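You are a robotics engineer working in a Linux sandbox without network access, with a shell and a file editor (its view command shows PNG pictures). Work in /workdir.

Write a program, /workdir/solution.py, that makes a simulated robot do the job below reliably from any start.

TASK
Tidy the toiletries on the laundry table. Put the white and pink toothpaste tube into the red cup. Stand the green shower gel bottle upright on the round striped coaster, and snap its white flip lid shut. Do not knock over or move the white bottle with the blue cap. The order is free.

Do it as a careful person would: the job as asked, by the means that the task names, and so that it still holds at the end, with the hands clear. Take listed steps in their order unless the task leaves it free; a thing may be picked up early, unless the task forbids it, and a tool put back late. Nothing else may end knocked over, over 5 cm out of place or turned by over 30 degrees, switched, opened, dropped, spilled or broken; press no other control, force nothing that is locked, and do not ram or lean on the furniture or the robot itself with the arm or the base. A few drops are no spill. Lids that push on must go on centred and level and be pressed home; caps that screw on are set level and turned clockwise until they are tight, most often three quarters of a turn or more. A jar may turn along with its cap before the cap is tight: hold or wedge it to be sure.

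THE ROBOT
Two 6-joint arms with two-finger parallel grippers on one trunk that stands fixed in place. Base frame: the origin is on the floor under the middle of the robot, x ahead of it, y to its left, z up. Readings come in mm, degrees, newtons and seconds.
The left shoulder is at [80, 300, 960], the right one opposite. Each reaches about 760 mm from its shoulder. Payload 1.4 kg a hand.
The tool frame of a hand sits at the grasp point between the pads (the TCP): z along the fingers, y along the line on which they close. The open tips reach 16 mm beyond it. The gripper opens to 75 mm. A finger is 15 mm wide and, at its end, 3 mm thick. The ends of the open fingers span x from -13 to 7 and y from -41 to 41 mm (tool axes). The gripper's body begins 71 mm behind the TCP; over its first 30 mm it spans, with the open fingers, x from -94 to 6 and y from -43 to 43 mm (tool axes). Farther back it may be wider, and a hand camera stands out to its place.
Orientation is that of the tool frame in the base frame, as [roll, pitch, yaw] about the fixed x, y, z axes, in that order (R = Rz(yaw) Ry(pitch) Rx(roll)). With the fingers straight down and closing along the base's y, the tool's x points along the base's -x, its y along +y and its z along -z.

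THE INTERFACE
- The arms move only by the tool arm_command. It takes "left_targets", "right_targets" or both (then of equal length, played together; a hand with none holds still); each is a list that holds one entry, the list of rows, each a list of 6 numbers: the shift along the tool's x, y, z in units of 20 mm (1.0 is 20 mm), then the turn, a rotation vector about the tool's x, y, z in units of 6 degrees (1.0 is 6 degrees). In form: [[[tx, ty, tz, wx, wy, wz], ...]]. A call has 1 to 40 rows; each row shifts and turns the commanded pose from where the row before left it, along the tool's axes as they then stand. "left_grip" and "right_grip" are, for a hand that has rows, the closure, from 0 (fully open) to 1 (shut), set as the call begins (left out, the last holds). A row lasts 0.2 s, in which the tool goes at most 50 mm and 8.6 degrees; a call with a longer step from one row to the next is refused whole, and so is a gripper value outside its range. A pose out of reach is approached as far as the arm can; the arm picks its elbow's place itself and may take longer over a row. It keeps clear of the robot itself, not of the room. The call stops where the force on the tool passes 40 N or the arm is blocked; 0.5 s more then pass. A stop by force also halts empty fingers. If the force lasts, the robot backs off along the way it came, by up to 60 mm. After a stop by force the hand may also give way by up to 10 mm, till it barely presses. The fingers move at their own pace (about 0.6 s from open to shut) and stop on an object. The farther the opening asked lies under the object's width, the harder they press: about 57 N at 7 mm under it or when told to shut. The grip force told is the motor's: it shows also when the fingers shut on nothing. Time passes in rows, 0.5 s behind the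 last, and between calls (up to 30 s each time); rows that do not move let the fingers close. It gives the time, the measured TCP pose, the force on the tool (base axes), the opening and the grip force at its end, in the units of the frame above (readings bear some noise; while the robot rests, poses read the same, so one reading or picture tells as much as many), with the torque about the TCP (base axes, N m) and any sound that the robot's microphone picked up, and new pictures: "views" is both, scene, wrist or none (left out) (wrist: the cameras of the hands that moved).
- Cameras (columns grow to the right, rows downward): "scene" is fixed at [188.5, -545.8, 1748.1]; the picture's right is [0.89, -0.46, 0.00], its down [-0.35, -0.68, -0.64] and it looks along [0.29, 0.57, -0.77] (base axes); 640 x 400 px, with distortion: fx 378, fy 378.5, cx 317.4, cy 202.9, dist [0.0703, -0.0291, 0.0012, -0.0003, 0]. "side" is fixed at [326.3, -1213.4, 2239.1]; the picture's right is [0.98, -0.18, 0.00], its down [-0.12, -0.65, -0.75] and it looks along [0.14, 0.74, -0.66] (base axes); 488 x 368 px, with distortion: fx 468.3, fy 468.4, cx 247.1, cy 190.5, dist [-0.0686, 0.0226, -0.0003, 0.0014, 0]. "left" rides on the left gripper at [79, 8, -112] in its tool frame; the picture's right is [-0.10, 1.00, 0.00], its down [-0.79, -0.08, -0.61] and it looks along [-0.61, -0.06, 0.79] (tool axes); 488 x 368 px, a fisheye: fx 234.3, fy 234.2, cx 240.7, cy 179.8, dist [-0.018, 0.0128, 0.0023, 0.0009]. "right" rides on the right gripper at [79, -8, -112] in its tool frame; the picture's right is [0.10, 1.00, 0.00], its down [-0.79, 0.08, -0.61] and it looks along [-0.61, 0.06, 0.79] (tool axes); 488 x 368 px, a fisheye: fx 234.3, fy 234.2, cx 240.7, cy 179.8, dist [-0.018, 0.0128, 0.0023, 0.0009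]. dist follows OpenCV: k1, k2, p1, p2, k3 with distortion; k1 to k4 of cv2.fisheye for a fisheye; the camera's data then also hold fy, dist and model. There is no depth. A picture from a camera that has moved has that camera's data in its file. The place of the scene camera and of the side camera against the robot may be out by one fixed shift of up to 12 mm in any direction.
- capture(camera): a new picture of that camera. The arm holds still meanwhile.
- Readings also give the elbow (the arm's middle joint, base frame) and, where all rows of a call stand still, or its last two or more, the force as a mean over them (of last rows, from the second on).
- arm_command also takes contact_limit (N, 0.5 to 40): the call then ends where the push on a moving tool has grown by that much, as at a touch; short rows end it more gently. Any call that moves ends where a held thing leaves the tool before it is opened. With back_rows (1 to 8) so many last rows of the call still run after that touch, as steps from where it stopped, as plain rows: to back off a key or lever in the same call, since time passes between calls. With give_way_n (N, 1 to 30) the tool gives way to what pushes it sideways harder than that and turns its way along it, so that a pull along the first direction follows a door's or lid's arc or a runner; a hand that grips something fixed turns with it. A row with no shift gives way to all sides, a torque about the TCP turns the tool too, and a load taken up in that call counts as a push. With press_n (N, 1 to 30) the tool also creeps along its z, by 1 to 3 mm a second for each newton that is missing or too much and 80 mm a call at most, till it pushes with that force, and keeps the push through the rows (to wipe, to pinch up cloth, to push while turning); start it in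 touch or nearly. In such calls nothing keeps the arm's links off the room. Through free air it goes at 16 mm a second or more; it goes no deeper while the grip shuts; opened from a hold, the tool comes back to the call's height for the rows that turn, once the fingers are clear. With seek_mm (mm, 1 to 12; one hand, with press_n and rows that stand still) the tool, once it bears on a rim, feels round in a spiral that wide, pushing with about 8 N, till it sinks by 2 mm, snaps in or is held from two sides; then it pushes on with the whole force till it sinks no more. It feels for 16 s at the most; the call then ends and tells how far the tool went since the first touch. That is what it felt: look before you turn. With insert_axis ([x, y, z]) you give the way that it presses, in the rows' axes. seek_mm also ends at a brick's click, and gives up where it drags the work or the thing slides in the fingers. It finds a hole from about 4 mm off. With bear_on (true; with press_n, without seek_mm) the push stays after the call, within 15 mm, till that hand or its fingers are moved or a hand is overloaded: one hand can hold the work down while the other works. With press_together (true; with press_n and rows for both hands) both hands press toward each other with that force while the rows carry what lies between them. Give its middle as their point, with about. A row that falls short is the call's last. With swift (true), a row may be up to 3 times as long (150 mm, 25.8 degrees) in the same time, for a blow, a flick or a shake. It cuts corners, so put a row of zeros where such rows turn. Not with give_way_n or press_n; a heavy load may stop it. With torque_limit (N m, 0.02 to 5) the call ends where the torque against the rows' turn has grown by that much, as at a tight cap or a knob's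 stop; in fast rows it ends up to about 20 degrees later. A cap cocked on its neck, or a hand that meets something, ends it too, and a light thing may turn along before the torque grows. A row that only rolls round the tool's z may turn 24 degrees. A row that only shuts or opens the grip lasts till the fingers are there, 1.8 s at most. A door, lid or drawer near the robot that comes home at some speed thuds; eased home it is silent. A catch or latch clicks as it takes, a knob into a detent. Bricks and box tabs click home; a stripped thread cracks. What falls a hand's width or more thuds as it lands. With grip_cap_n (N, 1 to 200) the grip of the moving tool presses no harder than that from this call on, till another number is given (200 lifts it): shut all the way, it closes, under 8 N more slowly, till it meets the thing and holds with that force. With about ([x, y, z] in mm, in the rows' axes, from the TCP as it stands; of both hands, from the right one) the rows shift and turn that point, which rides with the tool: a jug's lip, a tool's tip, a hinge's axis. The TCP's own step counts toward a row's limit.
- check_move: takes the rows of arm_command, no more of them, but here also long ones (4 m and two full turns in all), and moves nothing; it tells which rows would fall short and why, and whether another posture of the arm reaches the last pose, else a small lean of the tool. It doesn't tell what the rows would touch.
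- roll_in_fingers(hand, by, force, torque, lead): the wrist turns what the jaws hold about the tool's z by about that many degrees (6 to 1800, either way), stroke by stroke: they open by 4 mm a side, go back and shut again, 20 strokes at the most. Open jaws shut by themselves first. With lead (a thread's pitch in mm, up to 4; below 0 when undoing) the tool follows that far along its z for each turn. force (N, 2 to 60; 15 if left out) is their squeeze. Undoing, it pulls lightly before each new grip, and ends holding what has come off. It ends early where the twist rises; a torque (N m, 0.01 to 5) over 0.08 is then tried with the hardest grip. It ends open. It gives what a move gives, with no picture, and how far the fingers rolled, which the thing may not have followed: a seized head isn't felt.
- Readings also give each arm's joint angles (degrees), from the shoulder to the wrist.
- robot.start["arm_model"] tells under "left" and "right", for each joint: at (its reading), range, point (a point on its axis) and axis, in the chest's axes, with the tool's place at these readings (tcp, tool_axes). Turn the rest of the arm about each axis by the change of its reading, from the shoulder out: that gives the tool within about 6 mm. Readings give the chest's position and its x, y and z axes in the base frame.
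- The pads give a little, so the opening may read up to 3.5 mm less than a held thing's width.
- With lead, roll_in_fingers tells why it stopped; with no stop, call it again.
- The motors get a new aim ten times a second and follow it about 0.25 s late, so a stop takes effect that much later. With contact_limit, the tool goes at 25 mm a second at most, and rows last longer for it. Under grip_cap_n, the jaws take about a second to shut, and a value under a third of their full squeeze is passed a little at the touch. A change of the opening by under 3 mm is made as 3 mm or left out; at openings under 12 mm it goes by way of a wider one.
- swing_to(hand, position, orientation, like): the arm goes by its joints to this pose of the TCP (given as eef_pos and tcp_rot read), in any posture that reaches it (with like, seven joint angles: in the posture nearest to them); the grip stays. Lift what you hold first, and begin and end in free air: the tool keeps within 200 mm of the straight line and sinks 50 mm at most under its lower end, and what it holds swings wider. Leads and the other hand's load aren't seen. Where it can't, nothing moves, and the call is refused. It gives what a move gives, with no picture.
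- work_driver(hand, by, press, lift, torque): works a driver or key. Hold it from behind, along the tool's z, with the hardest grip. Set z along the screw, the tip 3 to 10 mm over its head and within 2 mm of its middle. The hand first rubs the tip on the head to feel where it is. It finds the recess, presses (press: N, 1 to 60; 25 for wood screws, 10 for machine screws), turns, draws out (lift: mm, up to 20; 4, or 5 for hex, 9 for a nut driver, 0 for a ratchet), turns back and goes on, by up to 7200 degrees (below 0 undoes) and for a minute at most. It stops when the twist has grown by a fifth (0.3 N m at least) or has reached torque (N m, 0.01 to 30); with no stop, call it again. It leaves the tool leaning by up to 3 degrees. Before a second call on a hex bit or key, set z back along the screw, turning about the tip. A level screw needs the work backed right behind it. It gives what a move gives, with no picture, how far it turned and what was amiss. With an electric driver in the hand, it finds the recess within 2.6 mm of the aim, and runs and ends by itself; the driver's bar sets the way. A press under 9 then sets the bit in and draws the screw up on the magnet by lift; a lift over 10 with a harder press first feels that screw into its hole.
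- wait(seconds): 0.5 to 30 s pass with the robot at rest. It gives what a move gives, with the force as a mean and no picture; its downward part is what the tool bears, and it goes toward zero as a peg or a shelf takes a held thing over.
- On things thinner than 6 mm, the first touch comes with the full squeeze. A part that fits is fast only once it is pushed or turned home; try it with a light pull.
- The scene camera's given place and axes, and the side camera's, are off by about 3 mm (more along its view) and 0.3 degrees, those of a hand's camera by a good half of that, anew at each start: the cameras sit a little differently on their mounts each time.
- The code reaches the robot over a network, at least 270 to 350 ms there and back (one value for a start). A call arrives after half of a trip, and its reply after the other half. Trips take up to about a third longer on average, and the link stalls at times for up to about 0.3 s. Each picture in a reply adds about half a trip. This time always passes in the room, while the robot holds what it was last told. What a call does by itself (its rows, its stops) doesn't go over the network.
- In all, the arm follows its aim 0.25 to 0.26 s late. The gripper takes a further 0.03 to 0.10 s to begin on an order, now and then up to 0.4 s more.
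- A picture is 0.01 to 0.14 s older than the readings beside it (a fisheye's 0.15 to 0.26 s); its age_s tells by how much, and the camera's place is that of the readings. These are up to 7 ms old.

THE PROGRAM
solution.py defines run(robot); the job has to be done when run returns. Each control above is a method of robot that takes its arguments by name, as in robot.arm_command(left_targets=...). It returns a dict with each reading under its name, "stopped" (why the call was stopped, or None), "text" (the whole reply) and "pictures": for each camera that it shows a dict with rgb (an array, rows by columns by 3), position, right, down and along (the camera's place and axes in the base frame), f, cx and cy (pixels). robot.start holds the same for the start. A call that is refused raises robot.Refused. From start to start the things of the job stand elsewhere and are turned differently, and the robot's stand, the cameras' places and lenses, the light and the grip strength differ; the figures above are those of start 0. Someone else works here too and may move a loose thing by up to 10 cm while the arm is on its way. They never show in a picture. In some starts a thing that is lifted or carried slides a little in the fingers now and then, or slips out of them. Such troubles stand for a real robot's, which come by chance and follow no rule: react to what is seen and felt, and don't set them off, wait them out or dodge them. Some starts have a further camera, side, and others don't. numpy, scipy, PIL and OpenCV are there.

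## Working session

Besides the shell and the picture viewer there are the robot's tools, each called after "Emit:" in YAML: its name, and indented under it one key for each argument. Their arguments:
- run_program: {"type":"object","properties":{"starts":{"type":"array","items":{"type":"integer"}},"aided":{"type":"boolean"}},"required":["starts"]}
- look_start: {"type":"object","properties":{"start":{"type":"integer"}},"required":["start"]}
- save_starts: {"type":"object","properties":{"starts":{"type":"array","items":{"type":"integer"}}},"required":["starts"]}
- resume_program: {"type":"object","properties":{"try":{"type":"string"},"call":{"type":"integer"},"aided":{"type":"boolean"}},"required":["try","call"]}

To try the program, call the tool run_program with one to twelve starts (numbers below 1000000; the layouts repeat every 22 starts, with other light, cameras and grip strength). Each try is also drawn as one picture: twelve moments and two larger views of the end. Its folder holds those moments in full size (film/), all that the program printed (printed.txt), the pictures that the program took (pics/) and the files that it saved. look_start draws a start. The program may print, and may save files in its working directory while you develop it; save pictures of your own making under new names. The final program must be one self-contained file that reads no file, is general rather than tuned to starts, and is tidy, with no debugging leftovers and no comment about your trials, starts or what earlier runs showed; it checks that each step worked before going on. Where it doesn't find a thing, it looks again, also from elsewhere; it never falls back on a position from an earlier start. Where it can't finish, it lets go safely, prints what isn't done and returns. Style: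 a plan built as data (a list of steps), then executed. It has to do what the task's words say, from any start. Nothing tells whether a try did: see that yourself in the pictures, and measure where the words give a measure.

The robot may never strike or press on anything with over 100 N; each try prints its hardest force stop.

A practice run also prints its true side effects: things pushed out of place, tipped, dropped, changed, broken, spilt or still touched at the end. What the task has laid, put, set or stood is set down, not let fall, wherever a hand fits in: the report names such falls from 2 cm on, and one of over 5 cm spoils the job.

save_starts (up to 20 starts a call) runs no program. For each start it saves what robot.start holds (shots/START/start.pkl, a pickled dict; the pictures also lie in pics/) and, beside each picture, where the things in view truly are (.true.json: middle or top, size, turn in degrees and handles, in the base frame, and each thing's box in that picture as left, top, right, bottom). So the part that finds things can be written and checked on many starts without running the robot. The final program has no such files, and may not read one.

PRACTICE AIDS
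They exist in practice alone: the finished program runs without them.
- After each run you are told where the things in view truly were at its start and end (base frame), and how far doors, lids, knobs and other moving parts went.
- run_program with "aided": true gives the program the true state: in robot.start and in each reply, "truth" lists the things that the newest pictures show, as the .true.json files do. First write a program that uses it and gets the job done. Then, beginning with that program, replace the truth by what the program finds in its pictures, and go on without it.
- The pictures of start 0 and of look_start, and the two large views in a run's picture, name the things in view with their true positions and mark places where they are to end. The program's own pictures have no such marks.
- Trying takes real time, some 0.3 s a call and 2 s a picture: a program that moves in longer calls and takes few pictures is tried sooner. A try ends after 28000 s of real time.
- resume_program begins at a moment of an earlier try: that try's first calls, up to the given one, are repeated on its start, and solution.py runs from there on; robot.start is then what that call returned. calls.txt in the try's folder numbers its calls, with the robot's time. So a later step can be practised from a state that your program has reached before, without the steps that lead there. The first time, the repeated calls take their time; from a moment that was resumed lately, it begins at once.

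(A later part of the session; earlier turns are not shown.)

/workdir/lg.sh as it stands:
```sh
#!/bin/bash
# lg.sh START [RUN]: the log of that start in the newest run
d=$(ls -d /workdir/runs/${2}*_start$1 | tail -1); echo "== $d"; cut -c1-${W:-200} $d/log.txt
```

Emit:
run_program:
  starts: [1,2,3,4,5,6]
  aided: true

```text
start 1: the program ran to its end; ended at 115 s after 76 calls; force stops 0; side effects: none; picture: runs/014_start1/film.png
truly, at the start (base frame, mm): toothpaste tube middle [674.0, -72.0, 982.0], turned 103.0 degrees; glazed cup middle [613.0, 58.0, 945.0], turned -27.0 degrees; shower gel bottle middle [473.0, 77.0, 988.0], turned 48.0 degrees; beaded coaster middle [554.0, 329.0, 904.0], turned 37.0 degrees; shower gel bottle flip lid middle [461.0, 88.0, 1097.0], turned to 70.0 degrees (shut 0.0, open 150.0); cream cleaner middle [813.0, 218.0, 1003.0], turned -25.0 degrees; laundry table right drawer middle [566.0, -423.0, 798.0], slid to 0.0 (shut 0.0, open 270.0); laundry table left drawer middle [566.0, 82.0, 798.0], slid to 0.0 (shut 0.0, open 270.0)
truly, at the end (base frame, mm): toothpaste tube middle [674.0, -72.0, 982.0], turned 103.0 degrees; glazed cup middle [613.0, 58.0, 945.0], turned -27.0 degrees; shower gel bottle middle [516.0, 159.0, 988.0], turned 69.0 degrees; beaded coaster middle [554.0, 329.0, 904.0], turned 37.0 degrees; shower gel bottle flip lid middle [514.0, 158.0, 1081.0], turned to -0.0 degrees (shut 0.0, open 150.0); cream cleaner middle [813.0, 218.0, 1003.0], turned -25.0 degrees; cream cleaner flip lid middle [813.0, 218.0, 1110.0], turned to -0.0 degrees (shut 0.0, open 150.0); fuse box cover middle [480.0, 384.0, 1357.0], turned to -0.0 degrees (shut 0.0, open 100.0); fuse box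 oven breaker middle [570.0, 405.0, 1379.0], turned to 28.0 degrees (shut -28.0, open 28.0); laundry table left drawer middle [566.0, 82.0, 798.0], slid to 0.0 (shut 0.0, open 270.0); fuse box sockets breaker middle [408.0, 405.0, 1379.0], turned to 28.0 degrees (shut -28.0, open 28.0); fuse box lights breaker middle [390.0, 405.0, 1379.0], turned to 28.0 degrees (shut -28.0, open 28.0); fuse box main breaker middle [364.0, 400.0, 1381.0], turned to 28.0 degrees (shut -28.0, open 28.0); cleaning sponge middle [850.0, 330.0, 915.0]; spray bottle trigger middle [500.0, -653.0, 1125.0], turned to -0.0 degrees (shut 0.0, open 20.0)
truly, parts that move: shower gel bottle flip lid turns from 0 (shut) to 150 (open) degrees: 70 at the start, -0 to 70 on the way, -0 at the end; laundry table right drawer slides from 0 (shut) to 270 (open) mm: 0 at the start, 0 to 0 on the way, 0 at the end; laundry table left drawer slides from 0 (shut) to 270 (open) mm: 0 at the start, 0 to 0 on the way, 0 at the end; fuse box main breaker turns from -28 (shut) to 28 (open) degrees: 28 at the start, 28 to 28 on the way, 28 at the end; fuse box cover turns from 0 (shut) to 100 (open) degrees: -0 at the start, -0 to -0 on the way, -0 at the end; spray bottle trigger turns from 0 (shut) to 20 (open) degrees: -0 at the start, -0 to -0 on the way, -0 at the end; fuse box lights breaker turns from -28 (shut) to 28 (open) degrees: 28 at the start, 28 to 28 on the way, 28 at the end; fuse box sockets breaker turns from -28 (shut) to 28 (open) degrees: 28 at the start, 28 to 28 on the way, 28 at the end
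stand the gel bottle on the coaster: the left arm stopped: stopped in row 10 (left hand): the held thing left the tool; the commanded pose is now the measured one

start 2: the program ran to its end; ended at 177 s after 126 calls; force stops 0; side effects: none; picture: runs/014_start2/film.png
truly, at the start (base frame, mm): toothpaste tube middle [633.0, -240.0, 982.0], turned -165.0 degrees; glazed cup middle [763.0, -66.0, 945.0], turned 141.0 degrees; shower gel bottle middle [580.0, 11.0, 988.0], turned 86.0 degrees; beaded coaster middle [738.0, 135.0, 904.0], turned -172.0 degrees; shower gel bottle flip lid middle [564.0, 12.0, 1097.0], turned to 70.0 degrees (shut 0.0, open 150.0); cream cleaner middle [900.0, 59.0, 1003.0], turned -122.0 degrees; laundry table right drawer middle [566.0, -373.0, 798.0], slid to 0.0 (shut 0.0, open 270.0); laundry table left drawer middle [566.0, 132.0, 798.0], slid to 0.0 (shut 0.0, open 270.0); spray bottle middle [500.0, -640.0, 1035.0], turned -90.0 degrees
truly, at the end (base frame, mm): toothpaste tube middle [770.0, -63.0, 987.0], turned -180.0 degrees; glazed cup middle [763.0, -66.0, 945.0], turned 141.0 degrees; shower gel bottle middle [738.0, 135.0, 996.0], turned 72.0 degrees; beaded coaster middle [738.0, 135.0, 904.0], turned -172.0 degrees; shower gel bottle flip lid middle [738.0, 135.0, 1088.0], turned to -0.0 degrees (shut 0.0, open 150.0); cream cleaner middle [900.0, 59.0, 1003.0], turned -122.0 degrees; fuse box main breaker middle [364.0, 450.0, 1381.0], turned to 28.0 degrees (shut -28.0, open 28.0); fuse box lights breaker middle [390.0, 455.0, 1379.0], turned to 28.0 degrees (shut -28.0, open 28.0); fuse box sockets breaker middle [408.0, 455.0, 1379.0], turned to 28.0 degrees (shut -28.0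, open 28.0); fuse box cover middle [480.0, 434.0, 1357.0], turned to -0.0 degrees (shut 0.0, open 100.0); spray bottle trigger middle [500.0, -603.0, 1125.0], turned to -0.0 degrees (shut 0.0, open 20.0); fuse box oven breaker middle [570.0, 455.0, 1379.0], turned to 28.0 degrees (shut -28.0, open 28.0); spray bottle middle [500.0, -640.0, 1035.0], turned -90.0 degrees
truly, parts that move: shower gel bottle flip lid turns from 0 (shut) to 150 (open) degrees: 70 at the start, -0 to 70 on the way, -0 at the end; laundry table right drawer slides from 0 (shut) to 270 (open) mm: 0 at the start, 0 to 0 on the way, 0 at the end; laundry table left drawer slides from 0 (shut) to 270 (open) mm: 0 at the start, 0 to 0 on the way, 0 at the end; fuse box main breaker turns from -28 (shut) to 28 (open) degrees: 28 at the start, 28 to 28 on the way, 28 at the end; fuse box lights breaker turns from -28 (shut) to 28 (open) degrees: 28 at the start, 28 to 28 on the way, 28 at the end; fuse box cover turns from 0 (shut) to 100 (open) degrees: -0 at the start, -0 to -0 on the way, -0 at the end; fuse box sockets breaker turns from -28 (shut) to 28 (open) degrees: 28 at the start, 28 to 28 on the way, 28 at the end; spray bottle trigger turns from 0 (shut) to 20 (open) degrees: -0 at the start, -0 to -0 on the way, -0 at the end
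done: find the things
done: fold the flip lid down
done: snap the flip lid shut
done: stand the gel bottle on the coaster
done: put the toothpaste tube into the cup

start 3: the program ran to its end; ended at 175 s after 112 calls; force stops 0; side effects: none; picture: runs/014_start3/film.png
truly, at the start (base frame, mm): toothpaste tube middle [663.0, -235.0, 982.0], turned 101.0 degrees; glazed cup middle [619.0, -54.0, 945.0], turned -95.0 degrees; shower gel bottle middle [501.0, 92.0, 988.0], turned 121.0 degrees; beaded coaster middle [584.0, 270.0, 904.0], turned 179.0 degrees; shower gel bottle flip lid middle [487.0, 84.0, 1097.0], turned to 70.0 degrees (shut 0.0, open 150.0); cream cleaner middle [757.0, 251.0, 1003.0], turned 174.0 degrees; laundry table right drawer middle [616.0, -323.0, 798.0], slid to 0.0 (shut 0.0, open 270.0); laundry table left drawer middle [616.0, 182.0, 798.0], slid to 0.0 (shut 0.0, open 270.0); spray bottle middle [550.0, -590.0, 1035.0], turned -90.0 degrees; spray bottle trigger middle [550.0, -553.0, 1125.0], turned to -0.0 degrees (shut 0.0, open 20.0); cream cleaner flip lid middle [757.0, 251.0, 1110.0], turned to -0.0 degrees (shut 0.0, open 150.0)
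truly, at the end (base frame, mm): toothpaste tube middle [615.0, -54.0, 987.0], turned 164.0 degrees; glazed cup middle [619.0, -54.0, 945.0], turned -95.0 degrees; shower gel bottle middle [585.0, 272.0, 996.0], turned 179.0 degrees; beaded coaster middle [584.0, 270.0, 904.0], turned 179.0 degrees; shower gel bottle flip lid middle [585.0, 273.0, 1088.0], turned to -0.0 degrees (shut 0.0, open 150.0); cream cleaner middle [757.0, 251.0, 1003.0], turned 174.0 degrees; fuse box main breaker middle [414.0, 500.0, 1381.0], turned to 28.0 degrees (shut -28.0, open 28.0); fuse box lights breaker middle [440.0, 505.0, 1379.0], turned to 28.0 degrees (shut -28.0, open 28.0); fuse box sockets breaker middle [458.0, 505.0, 1379.0], turned to 28.0 degrees (shut -28.0, open 28.0); spray bottle trigger middle [550.0, -553.0, 1125.0], turned to -0.0 degrees (shut 0.0, open 20.0); fuse box cover middle [530.0, 484.0, 1357.0], turned to -0.0 degrees (shut 0.0, open 100.0); spray bottle middle [550.0, -590.0, 1035.0], turned -90.0 degrees
truly, parts that move: shower gel bottle flip lid turns from 0 (shut) to 150 (open) degrees: 70 at the start, -0 to 70 on the way, -0 at the end; laundry table right drawer slides from 0 (shut) to 270 (open) mm: 0 at the start, 0 to 0 on the way, 0 at the end; laundry table left drawer slides from 0 (shut) to 270 (open) mm: 0 at the start, 0 to 0 on the way, 0 at the end; spray bottle trigger turns from 0 (shut) to 20 (open) degrees: -0 at the start, -0 to -0 on the way, -0 at the end; cream cleaner flip lid turns from 0 (shut) to 150 (open) degrees: -0 at the start, -0 to -0 on the way, -0 at the end; fuse box cover turns from 0 (shut) to 100 (open) degrees: -0 at the start, -0 to -0 on the way, -0 at the end; fuse box main breaker turns from -28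 (shut) to 28 (open) degrees: 28 at the start, 28 to 28 on the way, 28 at the end; fuse box lights breaker turns from -28 (shut) to 28 (open) degrees: 28 at the start, 28 to 28 on the way, 28 at the end
done: find the things
done: fold the flip lid down
done: snap the flip lid shut
done: stand the gel bottle on the coaster
done: put the toothpaste tube into the cup

start 4: the program ran to its end; ended at 307 s after 201 calls; force stops 0; side effects: none; picture: runs/014_start4/film.png
truly, at the start (base frame, mm): toothpaste tube middle [590.0, -199.0, 982.0], turned -153.0 degrees; glazed cup middle [740.0, 97.0, 945.0], turned 96.0 degrees; shower gel bottle middle [526.0, 185.0, 988.0], turned -93.0 degrees; beaded coaster middle [726.0, 223.0, 904.0], turned 94.0 degrees; shower gel bottle flip lid middle [542.0, 184.0, 1097.0], turned to 70.0 degrees (shut 0.0, open 150.0); cream cleaner middle [913.0, 312.0, 1003.0], turned -23.0 degrees; spray bottle middle [600.0, -440.0, 1035.0], turned -90.0 degrees; laundry table left drawer middle [666.0, 332.0, 798.0], slid to 0.0 (shut 0.0, open 270.0); laundry table right drawer middle [666.0, -173.0, 798.0], slid to 0.0 (shut 0.0, open 270.0); spray bottle trigger middle [600.0, -403.0, 1125.0], turned to -0.0 degrees (shut 0.0, open 20.0)
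truly, at the end (base frame, mm): toothpaste tube middle [741.0, 101.0, 987.0], turned -148.0 degrees; glazed cup middle [740.0, 97.0, 945.0], turned 96.0 degrees; shower gel bottle middle [722.0, 225.0, 996.0], turned -130.0 degrees; beaded coaster middle [726.0, 223.0, 904.0], turned 94.0 degrees; shower gel bottle flip lid middle [722.0, 225.0, 1090.0], turned to 5.4 degrees (shut 0.0, open 150.0); cream cleaner middle [913.0, 312.0, 1003.0], turned -23.0 degrees; spray bottle trigger middle [600.0, -403.0, 1125.0], turned to -0.0 degrees (shut 0.0, open 20.0); spray bottle middle [600.0, -440.0, 1035.0], turned -90.0 degrees
truly, parts that move: shower gel bottle flip lid turns from 0 (shut) to 150 (open) degrees: 70 at the start, 3.7 to 70 on the way, 5.4 at the end; laundry table left drawer slides from 0 (shut) to 270 (open) mm: 0 at the start, 0 to 0 on the way, 0 at the end; laundry table right drawer slides from 0 (shut) to 270 (open) mm: 0 at the start, 0 to 0 on the way, 0 at the end; spray bottle trigger turns from 0 (shut) to 20 (open) degrees: -0 at the start, -0 to -0 on the way, -0 at the end; cream cleaner flip lid turns from 0 (shut) to 150 (open) degrees: -0 at the start, -0 to -0 on the way, -0 at the end; iron heat dial turns from 0 (shut) to 270 (open) degrees: 0 at the start, 0 to 0 on the way, 0 at the end
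done: find the things
done: fold the flip lid down
NOT done: snap the flip lid shut
done: stand the gel bottle on the coaster
done: put the toothpaste tube into the cup

start 5: the program ran to its end; ended at 91 s after 63 calls; force stops 0; side effects: shower gel is still touched; shower gel lid is still touched; picture: runs/014_start5/film.png
truly, at the start (base frame, mm): toothpaste tube middle [567.0, -211.0, 982.0], turned 150.0 degrees; glazed cup middle [754.0, -11.0, 945.0], turned -155.0 degrees; shower gel bottle middle [543.0, 108.0, 988.0], turned 171.0 degrees; beaded coaster middle [727.0, 202.0, 904.0], turned 15.0 degrees; shower gel bottle flip lid middle [540.0, 92.0, 1097.0], turned to 70.0 degrees (shut 0.0, open 150.0); cream cleaner middle [933.0, -5.0, 1003.0], turned -20.0 degrees; laundry table right drawer middle [666.0, -373.0, 798.0], slid to 0.0 (shut 0.0, open 270.0); laundry table left drawer middle [666.0, 132.0, 798.0], slid to 0.0 (shut 0.0, open 270.0); spray bottle middle [600.0, -640.0, 1035.0], turned -90.0 degrees; spray bottle trigger middle [600.0, -603.0, 1125.0], turned to -0.0 degrees (shut 0.0, open 20.0)
truly, at the end (base frame, mm): toothpaste tube middle [567.0, -211.0, 982.0], turned 150.0 degrees; glazed cup middle [754.0, -11.0, 945.0], turned -155.0 degrees; shower gel bottle middle [549.0, 120.0, 1003.0], turned 163.0 degrees; beaded coaster middle [727.0, 202.0, 904.0], turned 15.0 degrees; shower gel bottle flip lid middle [544.0, 109.0, 1095.0], turned to -0.0 degrees (shut 0.0, open 150.0); cream cleaner middle [933.0, -5.0, 1003.0], turned -20.0 degrees; laundry table left drawer middle [666.0, 132.0, 798.0], slid to 0.0 (shut 0.0, open 270.0); cream cleaner flip lid middle [933.0, -5.0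, 1110.0], turned to -0.0 degrees (shut 0.0, open 150.0); fuse box cover middle [580.0, 434.0, 1357.0], turned to -0.0 degrees (shut 0.0, open 100.0)
truly, parts that move: shower gel bottle flip lid turns from 0 (shut) to 150 (open) degrees: 70 at the start, -0 to 70 on the way, -0 at the end; laundry table right drawer slides from 0 (shut) to 270 (open) mm: 0 at the start, 0 to 0 on the way, 0 at the end; laundry table left drawer slides from 0 (shut) to 270 (open) mm: 0 at the start, 0 to 0 on the way, 0 at the end; spray bottle trigger turns from 0 (shut) to 20 (open) degrees: -0 at the start, -0 to -0 on the way, -0 at the end; fuse box main breaker turns from -28 (shut) to 28 (open) degrees: 28 at the start, 28 to 28 on the way, 28 at the end; fuse box cover turns from 0 (shut) to 100 (open) degrees: -0 at the start, -0 to -0 on the way, -0 at the end; fuse box lights breaker turns from -28 (shut) to 28 (open) degrees: 28 at the start, 28 to 28 on the way, 28 at the end; fuse box sockets breaker turns from -28 (shut) to 28 (open) degrees: 28 at the start, 28 to 28 on the way, 28 at the end
stand the gel bottle on the coaster: the bottle can't be put there as it is held

start 6: the program ran to its end; ended at 104 s after 72 calls; force stops 0; side effects: none; picture: runs/014_start6/film.png
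truly, at the start (base frame, mm): toothpaste tube middle [535.0, -263.0, 982.0], turned -77.0 degrees; glazed cup middle [689.0, -247.0, 945.0], turned 2.0 degrees; shower gel bottle middle [554.0, -3.0, 988.0], turned 119.0 degrees; beaded coaster middle [754.0, 161.0, 904.0], turned -171.0 degrees; shower gel bottle flip lid middle [540.0, -11.0, 1097.0], turned to 70.0 degrees (shut 0.0, open 150.0); cream cleaner middle [942.0, 77.0, 1003.0], turned 4.0 degrees; laundry table right drawer middle [566.0, -373.0, 798.0], slid to 0.0 (shut 0.0, open 270.0); laundry table left drawer middle [566.0, 132.0, 798.0], slid to 0.0 (shut 0.0, open 270.0); spray bottle middle [500.0, -640.0, 1035.0], turned -90.0 degrees; spray bottle trigger middle [500.0, -603.0, 1125.0], turned to -0.0 degrees (shut 0.0, open 20.0)
truly, at the end (base frame, mm): toothpaste tube middle [535.0, -263.0, 982.0], turned -77.0 degrees; glazed cup middle [689.0, -247.0, 945.0], turned 2.0 degrees; shower gel bottle middle [554.0, -3.0, 988.0], turned 119.0 degrees; beaded coaster middle [754.0, 161.0, 904.0], turned -171.0 degrees; shower gel bottle flip lid middle [554.0, -3.0, 1080.0], turned to -0.0 degrees (shut 0.0, open 150.0); cream cleaner middle [942.0, 77.0, 1003.0], turned 4.0 degrees; fuse box main breaker middle [364.0, 450.0, 1381.0], turned to 28.0 degrees (shut -28.0, open 28.0); fuse box lights breaker middle [390.0, 455.0, 1379.0], turned to 28.0 degrees (shut -28.0, open 28.0); fuse box sockets breaker middle [408.0, 455.0, 1379.0], turned to 28.0 degrees (shut -28.0, open 28.0); fuse box cover middle [480.0, 434.0, 1357.0], turned to -0.0 degrees (shut 0.0, open 100.0); laundry table left drawer middle [566.0, 132.0, 798.0], slid to 0.0 (shut 0.0, open 270.0); cream cleaner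 flip lid middle [942.0, 77.0, 1110.0], turned to -0.0 degrees (shut 0.0, open 150.0); fuse box oven breaker middle [570.0, 455.0, 1379.0], turned to 28.0 degrees (shut -28.0, open 28.0)
truly, parts that move: shower gel bottle flip lid turns from 0 (shut) to 150 (open) degrees: 70 at the start, -0 to 70 on the way, -0 at the end; laundry table right drawer slides from 0 (shut) to 270 (open) mm: 0 at the start, 0 to 0 on the way, 0 at the end; laundry table left drawer slides from 0 (shut) to 270 (open) mm: 0 at the start, 0 to 0 on the way, 0 at the end; spray bottle trigger turns from 0 (shut) to 20 (open) degrees: -0 at the start, -0 to -0 on the way, -0 at the end; fuse box cover turns from 0 (shut) to 100 (open) degrees: -0 at the start, -0 to -0 on the way, -0 at the end; fuse box main breaker turns from -28 (shut) to 28 (open) degrees: 28 at the start, 28 to 28 on the way, 28 at the end; fuse box lights breaker turns from -28 (shut) to 28 (open) degrees: 28 at the start, 28 to 28 on the way, 28 at the end; fuse box sockets breaker turns from -28 (shut) to 28 (open) degrees: 28 at the start, 28 to 28 on the way, 28 at the end
stand the gel bottle on the coaster: no arm can carry the bottle there
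```

```bash
cd /workdir
W=190 ./lg.sh 1 | tail -32
```

```text
   l#39 t52 press_lid n1 [ 460   73 1103] e [-2.7  1.1 -1.2] 0.3 lift -2 Fz 0.8 op 0.0 41.1 
   l#40 t54 press_lid n1 [ 462   71 1102] e [-0.6 -0.7 -0.8] 0.5 lift -4 Fz 1.0 op 0.0 40.6 
   l#41 t56 press_lid n1 [ 463   72 1101] e [ 0.8 -0.7 -1.3] 0.3 lift -6 Fz 4.8 op 0.0 39.7 
   l#42 t57 press_lid n1 [ 463   72 1100] e [ 0.1 -0.5 -0.9] 0.1 lift -8 Fz 9.1 op 0.0 40.3 
   l#43 t59 press_lid n1 [ 461   73 1099] e [-1.4  0.5 -0.8] 0.6 lift -10 Fz 7.0 op 0.0 40.2 
   l#44 t61 press_lid n1 [ 462   74 1098] e [-0.1  1.3 -0.9] 0.4 lift -12 Fz 10.3 op 0.0 40.2 
   l#45 t63 press_lid n1 [ 461   72 1097] e [-1.4  0.2 -0.9] 0.4 lift -14 Fz 11.9 op 0.0 40.1 
   l#46 t65 press_lid n1 [ 462   73 1096] e [-0.2  1.3 -1. ] 0.7 lift -16 Fz 11.2 op 0.0 39.5 
   l#47 t66 press_lid n1 [ 463   72 1095] e [ 1.  -0.6 -0.9] 0.3 lift -18 Fz 15.0 op 0.0 40.3 
   l#48 t68 press_lid n1 [ 461   72 1094] e [-1.1  0.2 -1.1] 0.4 lift -20 Fz 18.2 op 0.0 39.9 
   l#49 t70 press_lid n1 [ 462   73 1092] e [-0.7  0.6 -2.3] 0.7 lift -22 Fz 19.5 op 0.0 39.4 
   l#50 t72 press_lid n1 [ 462   72 1091] e [-0.5 -0.4 -1. ] 0.4 lift -24 Fz 21.7 op 0.0 40.2 
   l#51 t74 press_lid n1 [ 461   71 1086] e [-1.1 -1.3 -4.5] 1.1 lift -26 Fz 22.3 op 0.0 39.7 
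   l#52 t76 press_lid n1 [ 460   74 1085] e [-2.3  1.5 -1. ] 0.8 lift -28 Fz 25.6 op 0.0 40.2 
   l#53 t77 press_lid n1 [ 463   71 1083] e [ 0.6 -1.1 -2.5] 0.2 lift -30 Fz 25.8 op 0.0 39.8 heard: click
   l#54 t85 press_lid n0 [ 469   71 1100] e [0. 0. 0.] 0.0 lift 0 Fz 0.5 op 0.0 40.0 
   l#55 t87 press_lid n1 [ 466   73 1142] e [-2.6  2.4  2. ] 0.1 lift 0 Fz -4.1 op 0.0 40.3 
LOOK7 #58 l 0.5s | cup -6 7 -0 | cle -6 9 -0 | bot -7 5 -0 l0/0 | coa -7 8 -0 | tub -5 8 0 l0/0 | lid 0/-0.0
   l#59 t91 travel n1 [ 410   71 1089] e [ 3.5 -0.7 -4. ] 1.2 lift 0 Fz 2.1 op 75.0 0.1 
LOOK8 #62 l 0.5s | cup -7 7 -0 | cle -7 9 -0 | bot -7 5 -0 l0/0 | coa -8 8 -0 | tub -6 7 0 l0/0 | lid 0/-0.0
   l#63 t94 settle n1 [ 407   70 1092] e [ 0.3 -1.5 -0.9] 0.5 lift 0 Fz -0.3 op 75.0 0.1 
   l#64 t95 settle n1 [ 406   71 1094] e [-0.6 -1.   0.9] 0.5 lift 0 Fz 1.0 op 75.0 0.1 
   l#65 t96 settle n1 [ 406   72 1094] e [-0.4  0.5  1.2] 0.4 lift 0 Fz 1.8 op 75.0 0.0 
   l#66 t98 take_up n1 [ 440   79 1086] e [-3.2  0.9  8.5] 1.2 lift 0 Fz 1.3 op 75.0 0.2 
   l#67 t99 settle n1 [ 443   77 1076] e [-0.  -1.  -1.5] 0.3 lift 0 Fz 3.9 op 75.0 0.1 
   l#68 t101 take_up n1 [ 464   85 1063] e [-1.6  2.3 -5.3] 0.9 lift 0 Fz 1.1 op 75.0 0.1 
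   l#69 t102 settle n1 [ 467   82 1068] e [ 1.  -0.5  0.1] 0.1 lift 0 Fz -0.6 op 75.0 0.1 
   l#70 t106 take_up n0 [ 467   82 1069] e [0. 0. 0.] 0.0 lift 0 Fz -0.6 op 38.2 40.9 
   l#71 t108 take_up n0 [ 468   82 1070] e [0. 0. 0.] 0.0 lift 2.5 Fz -3.3 op 38.2 41.1 
   l#72 t109 take_up n1 [ 468   82 1092] e [ 0.7 -0.2 -2.1] 0.2 lift 2.5 Fz -3.9 op 38.4 41.2 
LOOK9 #75 l 0.6s | cup -8 8 -0 | cle -8 9 -0 | bot? -11 14 13 l2/7 | coa -9 8 -0 | tub -7 8 0 l0/0 | lid 0/-0.0
   l#76 t114 travel n1 [ 510  215 1116] e [ -22.7 -118.    11.5] 6.2 lift 0.0 Fz -0.3 op 0.0 2.0 stopped in row 10 (left hand): the held thing left the tool; the commanded pose is now the me
```

```bash
cd /workdir && W=190 ./lg.sh 4 | head -75
```

```text
== /workdir/runs/014_start4
LOOK0 #2  1.3s | cup 3 3 0 | cle 3 5 0 | bot 3 4 0 l0/0 | coa 3 4 0 | tub LOST | lid 70/70.0
   l#3 t6 travel n1 [ 261  302 1128] e [ 1.5  2.3 -2. ] 0.4 lift 0.0 Fz -0.7 op 75.0 0.0 
   r#4 t10 travel n1 [ 261 -301 1129] e [ 0.8 -0.6 -0.6] 0.4 lift 0.0 Fz -2.7 op 75.0 0.1 
LOOK1 #8 lr 3.3s | cup -1 2 -0 | cle -1 3 0 | bot -1 2 0 l0/0 | coa -1 3 0 | tub -0 2 1 l0/0 | lid 70/70.0
   l#9 t20 travel n2 [ 560  173 1138] e [-3.2 -3.8  7.2] 0.6 lift 0.0 Fz 4.6 op 0.0 38.5 
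LOOK2 #12 l 0.6s | cup -2 3 -0 | cle -3 4 0 | bot -3 3 -0 l0/0 | coa -3 4 1 | tub -2 3 1 l0/0 | lid 70/70.0
   l#13 t23 settle n1 [ 562  177 1129] e [ 0.6 -0.6 -1.5] 0.5 lift 0.0 Fz 0.6 op 0.0 38.7 
   l#14 t25 settle n1 [ 562  177 1129] e [ 0.8 -0.7 -1.7] 0.2 lift 0.0 Fz 1.3 op 0.0 38.0 
   l#15 t26 settle n1 [ 563  177 1129] e [ 1.1 -0.7 -1.8] 0.1 lift 0.0 Fz 2.4 op 0.0 38.7 
   l#16 t29 fold_lid n7 [ 505  183 1103] e [0.9 2.1 1.7] 0.5 lift 0.0 Fz 2.4 op 0.0 38.5 
   l#17 t31 settle n1 [ 504  181 1103] e [-0.1 -0.1  1.8] 0.6 lift 0.0 Fz -0.1 op 0.0 38.7 
   l#18 t32 fold_lid n1 [ 502  181 1120] e [-2.2  0.7 -1.3] 0.2 lift 0.0 Fz -3.4 op 0.0 38.4 
LOOK3 #21 l 0.8s | cup -3 3 -0 | cle -4 4 0 | bot -4 3 -0 l0/0 | coa -4 4 1 | tub -3 3 1 l0/0 | lid 5/5.4
   l#22 t36 travel n1 [ 502  179 1123] e [-0.5 -1.9  0.5] 0.6 lift 0.0 Fz -3.5 op 0.0 38.6 
LOOK4 #25 l 0.6s | cup -3 3 -0 | cle -4 4 0 | bot -4 3 -0 l0/0 | coa -4 3 1 | tub -3 3 1 l0/0 | lid 5/5.4
   l#26 t39 travel n1 [ 504  181 1123] e [ 0.6 -0.8  0.2] 0.3 lift 0.0 Fz -6.4 op 0.0 37.9 
LOOK5 #29 l 0.7s | cup -4 3 -0 | cle -4 4 0 | bot -4 3 -0 l0/0 | coa -4 4 1 | tub -3 3 1 l0/0 | lid 5/5.4
   l#30 t43 settle n1 [ 507  180 1105] e [ 3.3 -1.1 -1.2] 0.3 lift 0.0 Fz 4.9 op 0.0 38.8 
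   l#31 t44 settle n1 [ 506  181 1105] e [ 2.6 -0.2 -1.1] 0.3 lift 0.0 Fz 2.7 op 0.0 38.2 
   l#32 t46 settle n1 [ 502  182 1105] e [-1.4  0.5 -0.7] 0.3 lift 0.0 Fz 3.7 op 0.0 38.6 
   l#33 t47 press_lid n1 [ 504  181 1105] e [-0.2 -0.2  4.9] 0.8 lift 0.0 Fz 3.5 op 0.0 38.6 
   l#34 t49 press_lid n1 [ 504  181 1104] e [ 0.2 -0.2 -1. ] 0.5 lift -2 Fz 5.3 op 0.0 38.3 
   l#35 t51 press_lid n1 [ 500  182 1103] e [-3.7  0.9 -0.8] 1.0 lift -4 Fz 1.0 op 0.0 38.4 
   l#36 t53 press_lid n1 [ 504  181 1102] e [ 0.1 -0.5 -0.8] 0.3 lift -6 Fz 7.1 op 0.0 38.6 
   l#37 t55 press_lid n1 [ 506  180 1101] e [ 2.  -1.5 -1. ] 0.5 lift -8 Fz 7.6 op 0.0 38.5 
   l#38 t57 press_lid n1 [ 502  182 1101] e [-1.3  0.5 -0.6] 0.4 lift -10 Fz 6.8 op 0.0 38.2 
   l#39 t58 press_lid n1 [ 504  182 1099] e [-0.2  0.4 -1.2] 0.3 lift -12 Fz 8.6 op 0.0 38.1 
   l#40 t60 press_lid n1 [ 505  182 1099] e [ 1.2  0.4 -0.3] 0.3 lift -14 Fz 13.5 op 0.0 38.5 
   l#41 t62 press_lid n1 [ 505  181 1098] e [ 0.8 -0.6 -0.8] 0.3 lift -16 Fz 14.6 op 0.0 38.4 
   l#42 t64 press_lid n1 [ 503  181 1098] e [-0.6 -0.2 -0.5] 0.2 lift -18 Fz 15.2 op 0.0 38.4 
   l#43 t66 press_lid n1 [ 503  181 1096] e [-0.6 -0.5 -2.2] 0.4 lift -20 Fz 17.6 op 0.0 38.0 
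   l#44 t68 press_lid n1 [ 503  181 1095] e [-0.3 -0.3 -0.9] 0.5 lift -22 Fz 19.4 op 0.0 38.2 
   l#45 t70 press_lid n1 [ 503  182 1092] e [-0.8  0.2 -2.6] 0.5 lift -24 Fz 21.4 op 0.0 38.5 
   l#46 t71 press_lid n1 [ 502  181 1089] e [-1.8 -0.3 -2.8] 0.7 lift -26 Fz 23.9 op 0.0 38.5 
   l#47 t73 press_lid n1 [ 502  182 1089] e [-1.2  0.7 -0.8] 0.4 lift -28 Fz 24.9 op 0.0 38.2 
   l#48 t76 press_lid n1 [ 510  184 1104] e [ 6.1  2.9 15.2] 4.4 lift 0.0 Fz 1.2 op 0.0 38.6 stops so far: 1 / stopped in row 5 (left hand): the arm was blocked (hand on something outside); 
   l#49 t77 press_lid n0 [ 509  184 1103] e [0. 0. 0.] 0.0 lift 0 Fz 1.4 op 0.0 38.4 stops so far: 1
   l#50 t79 press_lid n1 [ 505  184 1129] e [ -4.3  -0.5 -13.7] 3.3 lift 0 Fz -6.4 op 0.0 38.1 stops so far: 1
LOOK6 #53 l 0.7s | cup -4 3 -0 | cle -5 4 0 | bot -5 3 -0 l0/0 | coa -5 4 1 | tub -4 4 1 l0/0 | lid 5/5.4
   l#54 t83 travel n1 [ 504  183 1121] e [ 1.7  0.8 -2.4] 0.4 lift 0 Fz 1.5 op 0.0 38.1 stops so far: 1
LOOK7 #57 l 0.6s | cup -4 3 -0 | cle -5 4 0 | bot -5 3 -0 l0/0 | coa -5 4 1 | tub -4 4 1 l0/0 | lid 5/5.4
   l#58 t86 settle n1 [ 503  181 1123] e [ 0.4 -0.5 -0.2] 0.5 lift 0 Fz -1.0 op 0.0 38.3 stops so far: 1
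   l#59 t88 settle n1 [ 505  180 1105] e [ 2.4 -1.8 -1.2] 0.4 lift 0 Fz 3.0 op 0.0 38.4 stops so far: 1
   l#60 t89 settle n1 [ 503  181 1105] e [ 0.3 -0.8 -1. ] 0.1 lift 0 Fz 2.9 op 0.0 38.1 stops so far: 1
   l#61 t90 press_lid n1 [ 504  181 1105] e [ 0.7 -0.9  4.6] 0.7 lift 0 Fz 3.9 op 0.0 38.0 stops so far: 1
   l#62 t92 press_lid n1 [ 503  181 1104] e [ 0.1 -0.5 -0.9] 0.6 lift -2 Fz 5.0 op 0.0 38.1 stops so far: 1
   l#63 t94 press_lid n1 [ 500  182 1103] e [-3.4  0.1 -0.5] 1.0 lift -4 Fz 3.6 op 0.0 37.8 stops so far: 1
   l#64 t96 press_lid n1 [ 502  181 1102] e [-0.8 -0.3 -1.1] 0.4 lift -6 Fz 3.1 op 0.0 37.9 stops so far: 1
   l#65 t98 press_lid n1 [ 504  181 1101] e [ 0.8 -0.9 -0.7] 0.4 lift -8 Fz 8.0 op 0.0 38.0 stops so far: 1
   l#66 t100 press_lid n1 [ 505  181 1100] e [ 1.7 -0.4 -1. ] 0.5 lift -10 Fz 10.6 op 0.0 38.2 stops so far: 1
   l#67 t102 press_lid n1 [ 503  183 1099] e [ 0.3  1.2 -0.9] 0.4 lift -12 Fz 9.4 op 0.0 38.3 stops so far: 1
   l#68 t104 press_lid n1 [ 502  182 1099] e [-0.8  0.  -0.8] 0.3 lift -14 Fz 11.0 op 0.0 38.5 stops so far: 1
   l#69 t105 press_lid n1 [ 503  182 1098] e [-0.4  0.2 -0.4] 0.2 lift -16 Fz 15.5 op 0.0 38.2 stops so far: 1
   l#70 t107 press_lid n1 [ 504  182 1098] e [ 0.6 -0.1 -0.6] 0.3 lift -18 Fz 16.1 op 0.0 37.9 stops so far: 1
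   l#71 t109 press_lid n1 [ 503  181 1096] e [ 0.1 -0.4 -1.6] 0.2 lift -20 Fz 17.5 op 0.0 38.7 stops so far: 1
   l#72 t111 press_lid n1 [ 503  180 1094] e [-0.1 -1.3 -1.7] 0.4 lift -22 Fz 20.1 op 0.0 38.4 stops so far: 1
   l#73 t113 press_lid n1 [ 504  182 1094] e [ 0.6  0.1 -0.7] 0.3 lift -24 Fz 22.1 op 0.0 38.4 stops so far: 1
   l#74 t115 press_lid n1 [ 504  180 1090] e [ 0.7 -2.1 -3.7] 0.7 lift -26 Fz 22.5 op 0.0 38.2 stops so far: 1
   l#75 t116 press_lid n1 [ 499  183 1089] e [-4.   1.2 -1.1] 0.9 lift -28 Fz 24.5 op 0.0 38.2 stops so far: 1
   l#76 t119 press_lid n1 [ 509  184 1102] e [ 6.3  2.2 13.7] 4.2 lift 0.0 Fz 6.7 op 0.0 38.1 stops so far: 2 / stopped in row 5 (left hand): the arm was blocked (hand on something outside);
   l#77 t120 press_lid n0 [ 509  184 1103] e [0. 0. 0.] 0.0 lift 0 Fz 1.6 op 0.0 38.9 stops so far: 2
   l#78 t122 press_lid n1 [ 506  182 1130] e [ -3.3  -1.4 -12.3] 3.2 lift 0 Fz -1.8 op 0.0 38.5 stops so far: 2
LOOK8 #81 l 0.6s | cup -4 3 -0 | cle -5 4 0 | bot -5 3 -0 l0/0 | coa -5 4 1 | tub -4 4 1 l0/0 | lid 5/5.4
   l#82 t126 travel n1 [ 503  182 1118] e [ 1.3 -0.2 -5.2] 1.1 lift 0 Fz 5.9 op 0.0 38.5 stops so far: 2
LOOK9 #85 l 0.6s | cup -4 3 -0 | cle -5 4 0 | bot -5 3 -0 l0/0 | coa -5 4 1 | tub -4 4 1 l0/0 | lid 5/5.4
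   l#86 t129 settle n1 [ 503  182 1121] e [ 1.1  0.3 -1.8] 0.5 lift 0 Fz 0.5 op 0.0 38.3 stops so far: 2
   l#87 t130 settle n1 [ 502  182 1125] e [0.2 0.6 2.1] 0.3 lift 0 Fz 3.1 op 0.0 38.4 stops so far: 2
   l#88 t132 settle n1 [ 502  181 1125] e [ 0.1 -0.3  1.9] 0.4 lift 0 Fz 6.7 op 0.0 38.5 stops so far: 2
   l#89 t133 settle n1 [ 503  181 1105] e [ 0.1 -1.  -1.2] 0.2 lift 0 Fz 3.2 op 0.0 38.3 stops so far: 2
   l#90 t134 settle n1 [ 502  181 1104] e [-0.1 -1.2 -1.5] 0.1 lift 0 Fz -3.5 op 0.0 38.5 stops so far: 2
   l#91 t136 settle n1 [ 503  181 1105] e [ 0.1 -0.5 -1.2] 0.1 lift 0 Fz -0.8 op 0.0 38.1 stops so far: 2
   l#92 t137 press_lid n1 [ 503  182 1105] e [ 0.6 -0.2  4.5] 0.3 lift 0 Fz 3.9 op 0.0 38.8 stops so far: 2
   l#93 t139 press_lid n1 [ 502  181 1104] e [-0.6 -0.5 -0.6] 0.3 lift -2 Fz 4.0 op 0.0 38.6 stops so far: 2
   l#94 t141 press_lid n1 [ 501  182 1103] e [-1.5  0.5 -1.2] 0.3 lift -4 Fz 1.2 op 0.0 37.7 stops so far: 2
```

```bash
cd /workdir && for s in 0 1 2 3 4 5 6; do d=$(ls -d runs/01[34]_start$s | tail -1); echo "$s: $(grep -B1 click $d/log.txt | cut -c1-120)"; done; grep -h -i "click" runs/012*/printed.txt runs/011*/printed.txt runs/010*/printed.txt | cut -c1-200
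```

```text
0:    l#36 t49 press_lid n1 [ 466   12 1097] e [-1.5  2.1 -1.2] 0.9 lift -10 Fz 7.3 op 0.0 43.4 
   l#37 t51 press_lid n1 [ 467   10 1095] e [-0.3 -0.4 -2.1] 0.5 lift -12 Fz 9.8 op 0.0 43.5 heard: click
1:    l#52 t76 press_lid n1 [ 460   74 1085] e [-2.3  1.5 -1. ] 0.8 lift -28 Fz 25.6 op 0.0 40.2 
   l#53 t77 press_lid n1 [ 463   71 1083] e [ 0.6 -1.1 -2.5] 0.2 lift -30 Fz 25.8 op 0.0 39.8 heard: click
2:    l#35 t47 press_lid n1 [ 573   10 1096] e [-1.   0.3 -1.4] 0.2 lift -6 Fz 4.7 op 0.0 42.6 
   l#36 t49 press_lid n1 [ 572   11 1093] e [-2.   0.8 -2.6] 1.1 lift -8 Fz 5.0 op 0.0 43.2 heard: click
3:    l#37 t56 press_lid n1 [ 504  108 1095] e [-0.6 -0.5 -1. ] 0.7 lift -10 Fz 7.2 op 0.0 38.9 
   l#38 t58 press_lid n1 [ 505  108 1093] e [ 0.2 -0.1 -2.2] 0.4 lift -12 Fz 10.4 op 0.0 38.4 heard: click
4: 
5:    l#38 t56 press_lid n1 [ 537  109 1097] e [ 0.6 -0.6 -1.3] 0.2 lift -12 Fz 11.2 op 0.0 40.6 
   l#39 t58 press_lid n1 [ 534  112 1095] e [-2.2  2.1 -2. ] 1.0 lift -14 Fz 13.0 op 0.0 40.8 heard: click
6:    r#66 t96 press_lid n1 [ 550    6 1092] e [-0.9  0.1 -1. ] 0.5 lift -14 Fz 12.8 op 0.0 41.2 stops so far: 1
   r#67 t98 press_lid n1 [ 553    6 1099] e [2.3 0.1 7.2] 2.0 lift 0.0 Fz 0.9 op 0.0 41.9 heard: click / stops so far: 2
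F30 l t 52.0 at [ 524.4  -33.4 1061.7] err [ -6.9  11.3 -36.5] [4.7 5.3 0.3] F [ 1.  -0.1 -1.4] op 0.0 38.3 heard: click
F30 l t 50.0 at [ 535.3   88.6 1104.7] err [5.2 0.2 5.4] [-1.  -2.1  0.2] F [-2.8  1.3  0.6] op 0.0 42.0 heard: click / stops so far: 1 / stopped in row 10 (left hand): the arm was blocked (hand on so
F10 l t 35.5 at [ 505.1  101.  1099.7] err [ 0.1 -0.3 -2. ] [ 0.2 -0.  -0.3] F [-6.4  3.3 -3.6] op 0.0 38.5 heard: click
F34 l t 55.9 at [ 479.   193.7 1054. ] err [-25.5   5.7 -46.1] [ 2.9 11.   0. ] F [ 3.4 -0.5  1.1] op 0.0 37.9 heard: click / stops so far: 1
F18 l t 39.5 at [ 534.   124.1 1100.3] err [-1.9  0.6  0.2] [-0.  -0.  -0.3] F [ 4.8 -0.9  6.3] op 0.0 40.8 heard: click
F10 l t 35.9 at [ 561.6   13.9 1093.9] err [ 6.3  5.4 -5.4] [ 0.8 -0.1  0.5] F [0.9 1.  3.3] op 0.0 37.7 heard: click
F18 l t 39.9 at [ 555.8  307.3 1096.2] err [ 8.8  0.5 -5.5] [ 0.1 -0.6  0.5] F [ 0.2 -0.1  1.5] op 0.0 42.6 heard: click
F6 l t 32.0 at [ 494.3  209.2 1101.3] err [ 1.5  0.4 -0.4] [-0.  -0.5  0.1] F [-0.8  0.8  4.1] op 0.0 36.7 heard: click
F8 l t 35.2 at [ 484.2   15.2 1097.6] err [ 2.5 -0.4 -3.3] [ 0.   0.2 -0.4] F [-2.9  1.   5.3] op 0.0 43.2 heard: click
F24 l t 47.5 at [ 482.7   70.1 1101.4] err [ 8.4 -3.5 -0.1] [-0.4 -1.1  0.4] F [-1.4  1.4  1.2] op 0.0 39.8 heard: click / stops so far: 1 / stopped in row 9 (left hand): the arm was blocked (hand on 
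F8 l t 39.3 at [ 584.4   14.7 1097.7] err [ 3.8 -0.9 -1.5] [ 0.1 -0.3 -0.3] F [-0.4 -0.8  8.2] op 0.0 42.6 heard: click
```

```bash
cd /workdir && W=190 ./lg.sh 5 | tail -14; W=190 ./lg.sh 6 | grep LOOK; W=190 ./lg.sh 2 | grep LOOK;  W=190 ./lg.sh 3 | grep LOOK
```

```text
LOOK6 #48 l 0.5s | cup 3 -1 -0 | cle 3 -1 -0 | bot 2 -2 -0 l0/0 | coa 2 -1 0 | tub 2 -2 1 l0/0 | lid 0/-0.0
   l#49 t71 settle n1 [ 491   75 1081] e [ 0.9 -0.4 -4.3] 0.4 lift 0 Fz 0.6 op 74.8 0.0 
   l#50 t72 settle n1 [ 491   75 1083] e [ 0.1  0.2 -1.6] 0.3 lift 0 Fz -0.9 op 74.8 0.1 
   l#51 t74 settle n1 [ 489   75 1085] e [-1.  -0.2 -0.4] 0.2 lift 0 Fz -2.1 op 74.8 0.1 
   l#52 t76 take_up n1 [ 521   94 1087] e [-3.1 -0.6 12.3] 1.5 lift 0 Fz 1.9 op 74.8 0.0 
   l#53 t77 settle n1 [ 524   95 1077] e [-0.3  0.2  2. ] 0.5 lift 0 Fz -0.4 op 74.8 0.1 
   l#54 t79 take_up n1 [ 544  107 1070] e [-0.5  0.3  1.9] 0.3 lift 0 Fz 0.2 op 74.8 0.1 
   l#55 t80 settle n1 [ 545  107 1064] e [ 0.3  0.3 -4.4] 0.7 lift 0 Fz -0.9 op 74.8 0.0 
   l#56 t81 settle n1 [ 546  106 1065] e [ 1.6 -0.6 -3.1] 0.4 lift 0 Fz 0.0 op 74.8 0.0 
   l#57 t82 settle n1 [ 545  106 1065] e [ 0.2 -0.2 -3.1] 0.5 lift 0 Fz -2.3 op 74.8 0.0 
   l#58 t86 take_up n0 [ 546  106 1067] e [0. 0. 0.] 0.0 lift 0 Fz -0.3 op 38.0 43.0 
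   l#59 t88 take_up n0 [ 545  106 1068] e [0. 0. 0.] 0.0 lift 2.5 Fz -2.1 op 38.0 42.8 
   l#60 t90 take_up n1 [ 546  107 1094] e [-0.1  0.8  1.1] 0.4 lift 2.5 Fz -2.9 op 38.8 46.6 
LOOK7 #63 l 0.5s | cup 0 -5 -0 | cle 1 -5 -0 | bot -1 -6 1 l7/8 | coa 0 -4 0 | tub -1 -5 1 l0/0 | lid 0/-0.0
LOOK0 #2  1.8s | cup 8 12 -0 | cle 11 17 0 | bot 7 14 -0 l0/0 | coa 8 17 0 | tub 9 12 0 l0/0 | lid 75/70.0
LOOK1 #8 lr 1.7s | cup 10 3 -0 | cle 11 6 -0 | bot 8 3 -0 l0/0 | coa 10 5 0 | tub 10 3 0 l0/0 | lid 75/70.0
LOOK2 #12 r 0.6s | cup 6 2 -1 | cle 6 4 -0 | bot 4 2 -0 l0/0 | coa 5 4 -0 | tub 6 1 0 l0/0 | lid 75/70.0
LOOK3 #16 r 0.6s | cup 5 2 -1 | cle 4 4 -0 | bot 3 3 -0 l0/0 | coa 3 4 -0 | tub 5 1 0 l0/0 | lid 75/70.0
LOOK4 #25 r 0.7s | cup 4 3 -1 | cle 3 4 -0 | bot 2 2 -0 l0/0 | coa 2 4 0 | tub 4 2 0 l0/0 | lid 10/9.5
LOOK5 #29 r 0.6s | cup 4 3 -1 | cle 3 4 -0 | bot 2 2 -0 l0/0 | coa 2 4 0 | tub 3 2 0 l0/0 | lid 10/9.5
LOOK6 #48 r 0.7s | cup 4 3 -1 | cle 3 4 -0 | bot 2 2 -0 l0/0 | coa 2 4 0 | tub 3 2 1 l0/0 | lid 5/5.3
LOOK7 #52 r 0.7s | cup 4 3 -1 | cle 3 4 -0 | bot 2 2 -0 l0/0 | coa 2 4 0 | tub 3 2 1 l0/0 | lid 5/5.3
LOOK8 #72 r 0.5s | cup 4 3 -1 | cle 3 4 -0 | bot 2 2 -0 l0/0 | coa 2 4 0 | tub 3 2 1 l0/0 | lid 0/-0.0
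LOOK0 #2  1.7s | cup -8 5 -0 | cle -10 4 0 | bot -8 5 -1 l0/0 | coa -9 5 -0 | tub -7 5 0 l0/0 | lid 70/70.0
LOOK1 #8 lr 1.7s | cup -4 3 -0 | cle -5 3 -0 | bot -5 2 -1 l0/0 | coa -5 3 -0 | tub -3 3 0 l0/0 | lid 70/70.0
LOOK2 #12 l 0.6s | cup -1 4 -1 | cle -1 4 -0 | bot -1 3 -1 l0/0 | coa -1 3 0 | tub -0 3 0 l0/0 | lid 70/70.0
LOOK3 #16 l 0.6s | cup -1 3 -1 | cle -1 3 -0 | bot -1 3 -1 l0/0 | coa -1 3 0 | tub -0 3 0 l0/0 | lid 70/70.0
LOOK4 #23 l 0.6s | cup -2 4 -1 | cle -2 4 -0 | bot -2 3 -1 l0/0 | coa -2 3 0 | tub -1 3 0 l0/0 | lid 5/5.0
LOOK5 #27 l 0.6s | cup -2 3 -1 | cle -2 3 -0 | bot -2 3 -1 l0/0 | coa -2 3 0 | tub -1 3 0 l0/0 | lid 10/5.0
LOOK6 #41 l 0.5s | cup -2 3 -1 | cle -2 3 -0 | bot -2 2 -1 l0/0 | coa -2 3 0 | tub -1 3 0 l0/0 | lid 0/-0.0
LOOK7 #45 l 0.6s | cup -3 4 -1 | cle -3 3 -0 | bot -3 3 -1 l0/0 | coa -3 3 0 | tub -2 3 0 l0/0 | lid 0/-0.0
LOOK8 #62 l 0.5s | cup -3 4 -1 | cle -3 3 -0 | bot -3 3 0 l2/1 | coa -3 3 0 | tub -2 3 0 l0/0 | lid 0/0.0
LOOK9 #66 l 0.5s | cup -3 3 -0 | cle -3 3 -0 | bot -2 4 -1 l3/3 | coa -3 3 0 | tub -1 3 0 l0/0 | lid 0/0.0
LOOK10 #70 l 0.5s | cup -2 3 -0 | cle -3 3 -0 | bot -3 2 -0 l0/0 | coa -2 3 0 | tub -1 3 0 l0/0 | lid 0/0.0
LOOK11 #81 l 0.5s | cup -2 3 -1 | cle -3 2 -0 | bot -3 2 -0 l0/0 | coa -2 3 0 | tub -1 3 0 l0/0 | lid 0/-0.0
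LOOK12 #86 r 0.5s | cup -2 3 -0 | cle -3 2 -0 | bot -3 2 -1 l0/0 | coa -2 3 0 | tub -1 3 0 l0/0 | lid 0/-0.0
LOOK13 #102 r 0.5s | cup -2 3 -0 | cle -3 3 -0 | bot -2 3 -1 l0/0 | coa -2 3 0 | tub -1 3 0 l1/0 | lid 0/-0.0
LOOK14 #106 r 0.6s | cup -2 4 -0 | cle -2 3 -0 | bot -2 3 -1 l0/0 | coa? -2 3 0 | tub -1 3 -1 l17/17 | lid 0/-0.0
LOOK15 #110 r 0.4s | cup -2 4 -0 | cle -2 4 -0 | bot -2 3 -1 l0/0 | coa -2 3 0 | tub -1 3 0 l15/15 | lid 0/-0.0
LOOK16 #121 r 2.7s | cup -1 4 -1 | cle -1 4 -1 | bot -3 1 -7 l0/0 | coa -1 2 -0 | tub? -20 1 3 l14/0 | lid 0/-0.0
LOOK17 #126 lr 3.1s | cup -1 4 -1 | cle -2 4 -1 | bot -1 3 -6 l0/0 | coa -2 3 -0 | tub? -20 0 3 l14/0 | lid 0/-0.0
LOOK0 #2  1.7s | cup 5 0 -0 | cle 5 -0 0 | bot 5 -1 -0 l0/0 | coa 5 -0 0 | tub 5 -0 0 l0/0 | lid 70/70.0
LOOK1 #8 lr 1.8s | cup 5 0 -0 | cle 5 0 -0 | bot 4 -1 -0 l0/0 | coa 5 0 0 | tub 5 -0 0 l0/0 | lid 70/70.0
LOOK2 #12 l 0.6s | cup 2 1 -0 | cle 2 1 -0 | bot 2 0 -0 l0/0 | coa 2 1 0 | tub 3 1 0 l0/0 | lid 70/70.0
LOOK3 #21 l 0.6s | cup 0 1 -0 | cle -0 1 -0 | bot -0 0 -0 l0/0 | coa 0 1 0 | tub 1 1 0 l0/0 | lid 10/11.1
LOOK4 #25 l 0.6s | cup -1 1 -0 | cle -1 1 -0 | bot -1 -0 -0 l0/0 | coa -1 1 0 | tub -0 1 0 l0/0 | lid 10/11.1
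LOOK5 #43 l 0.4s | cup -1 1 -0 | cle -2 1 -0 | bot -2 -0 -0 l0/0 | coa -2 0 0 | tub -1 1 0 l0/0 | lid 0/-0.0
LOOK6 #47 l 0.5s | cup -2 1 -0 | cle -3 1 -0 | bot -3 0 -0 l0/0 | coa -3 1 0 | tub -2 2 0 l0/0 | lid 0/-0.0
LOOK7 #62 l 0.5s | cup -2 1 -0 | cle -3 1 -0 | bot -3 -0 -0 l1/1 | coa -3 1 0 | tub -2 2 0 l0/0 | lid 0/-0.0
LOOK8 #66 l 0.5s | cup -3 1 -0 | cle -4 2 -0 | bot -4 1 -0 l2/1 | coa -4 1 0 | tub -2 2 0 l0/0 | lid 0/-0.0
LOOK9 #75 l 0.5s | cup -3 1 -0 | cle -4 2 -0 | bot -4 1 -1 l0/0 | coa -4 1 0 | tub -2 2 0 l0/0 | lid 0/-0.0
LOOK10 #80 r 1.8s | cup? -5 -0 -0 | cle -5 0 -0 | bot -5 0 -1 l0/0 | coa? -5 0 0 | tub -4 1 0 l1/0 | lid 0/-0.0
LOOK11 #93 r 0.6s | cup? -6 -0 -0 | cle -6 -0 -0 | bot -6 -0 -1 l0/0 | coa -5 -0 0 | tub -5 -2 2 l1/0 | lid 0/-0.0
LOOK12 #97 r 0.4s | cup -6 -0 -0 | cle -6 -1 -0 | bot -6 -0 -1 l0/0 | coa -5 -0 0 | tub -5 1 -1 l2/2 | lid 0/-0.0
LOOK13 #107 r 0.6s | cup? -6 0 -0 | cle -6 -1 -0 | bot -6 -0 -1 l0/0 | coa -5 -0 0 | tub -6 1 0 l0/0 | lid 0/-0.0
LOOK14 #112 lr 0.6s | cup -6 -1 -0 | cle -6 -1 -0 | bot -6 -1 -1 l0/0 | coa -5 -1 0 | tub -5 0 0 l0/0 | lid 0/-0.0
```

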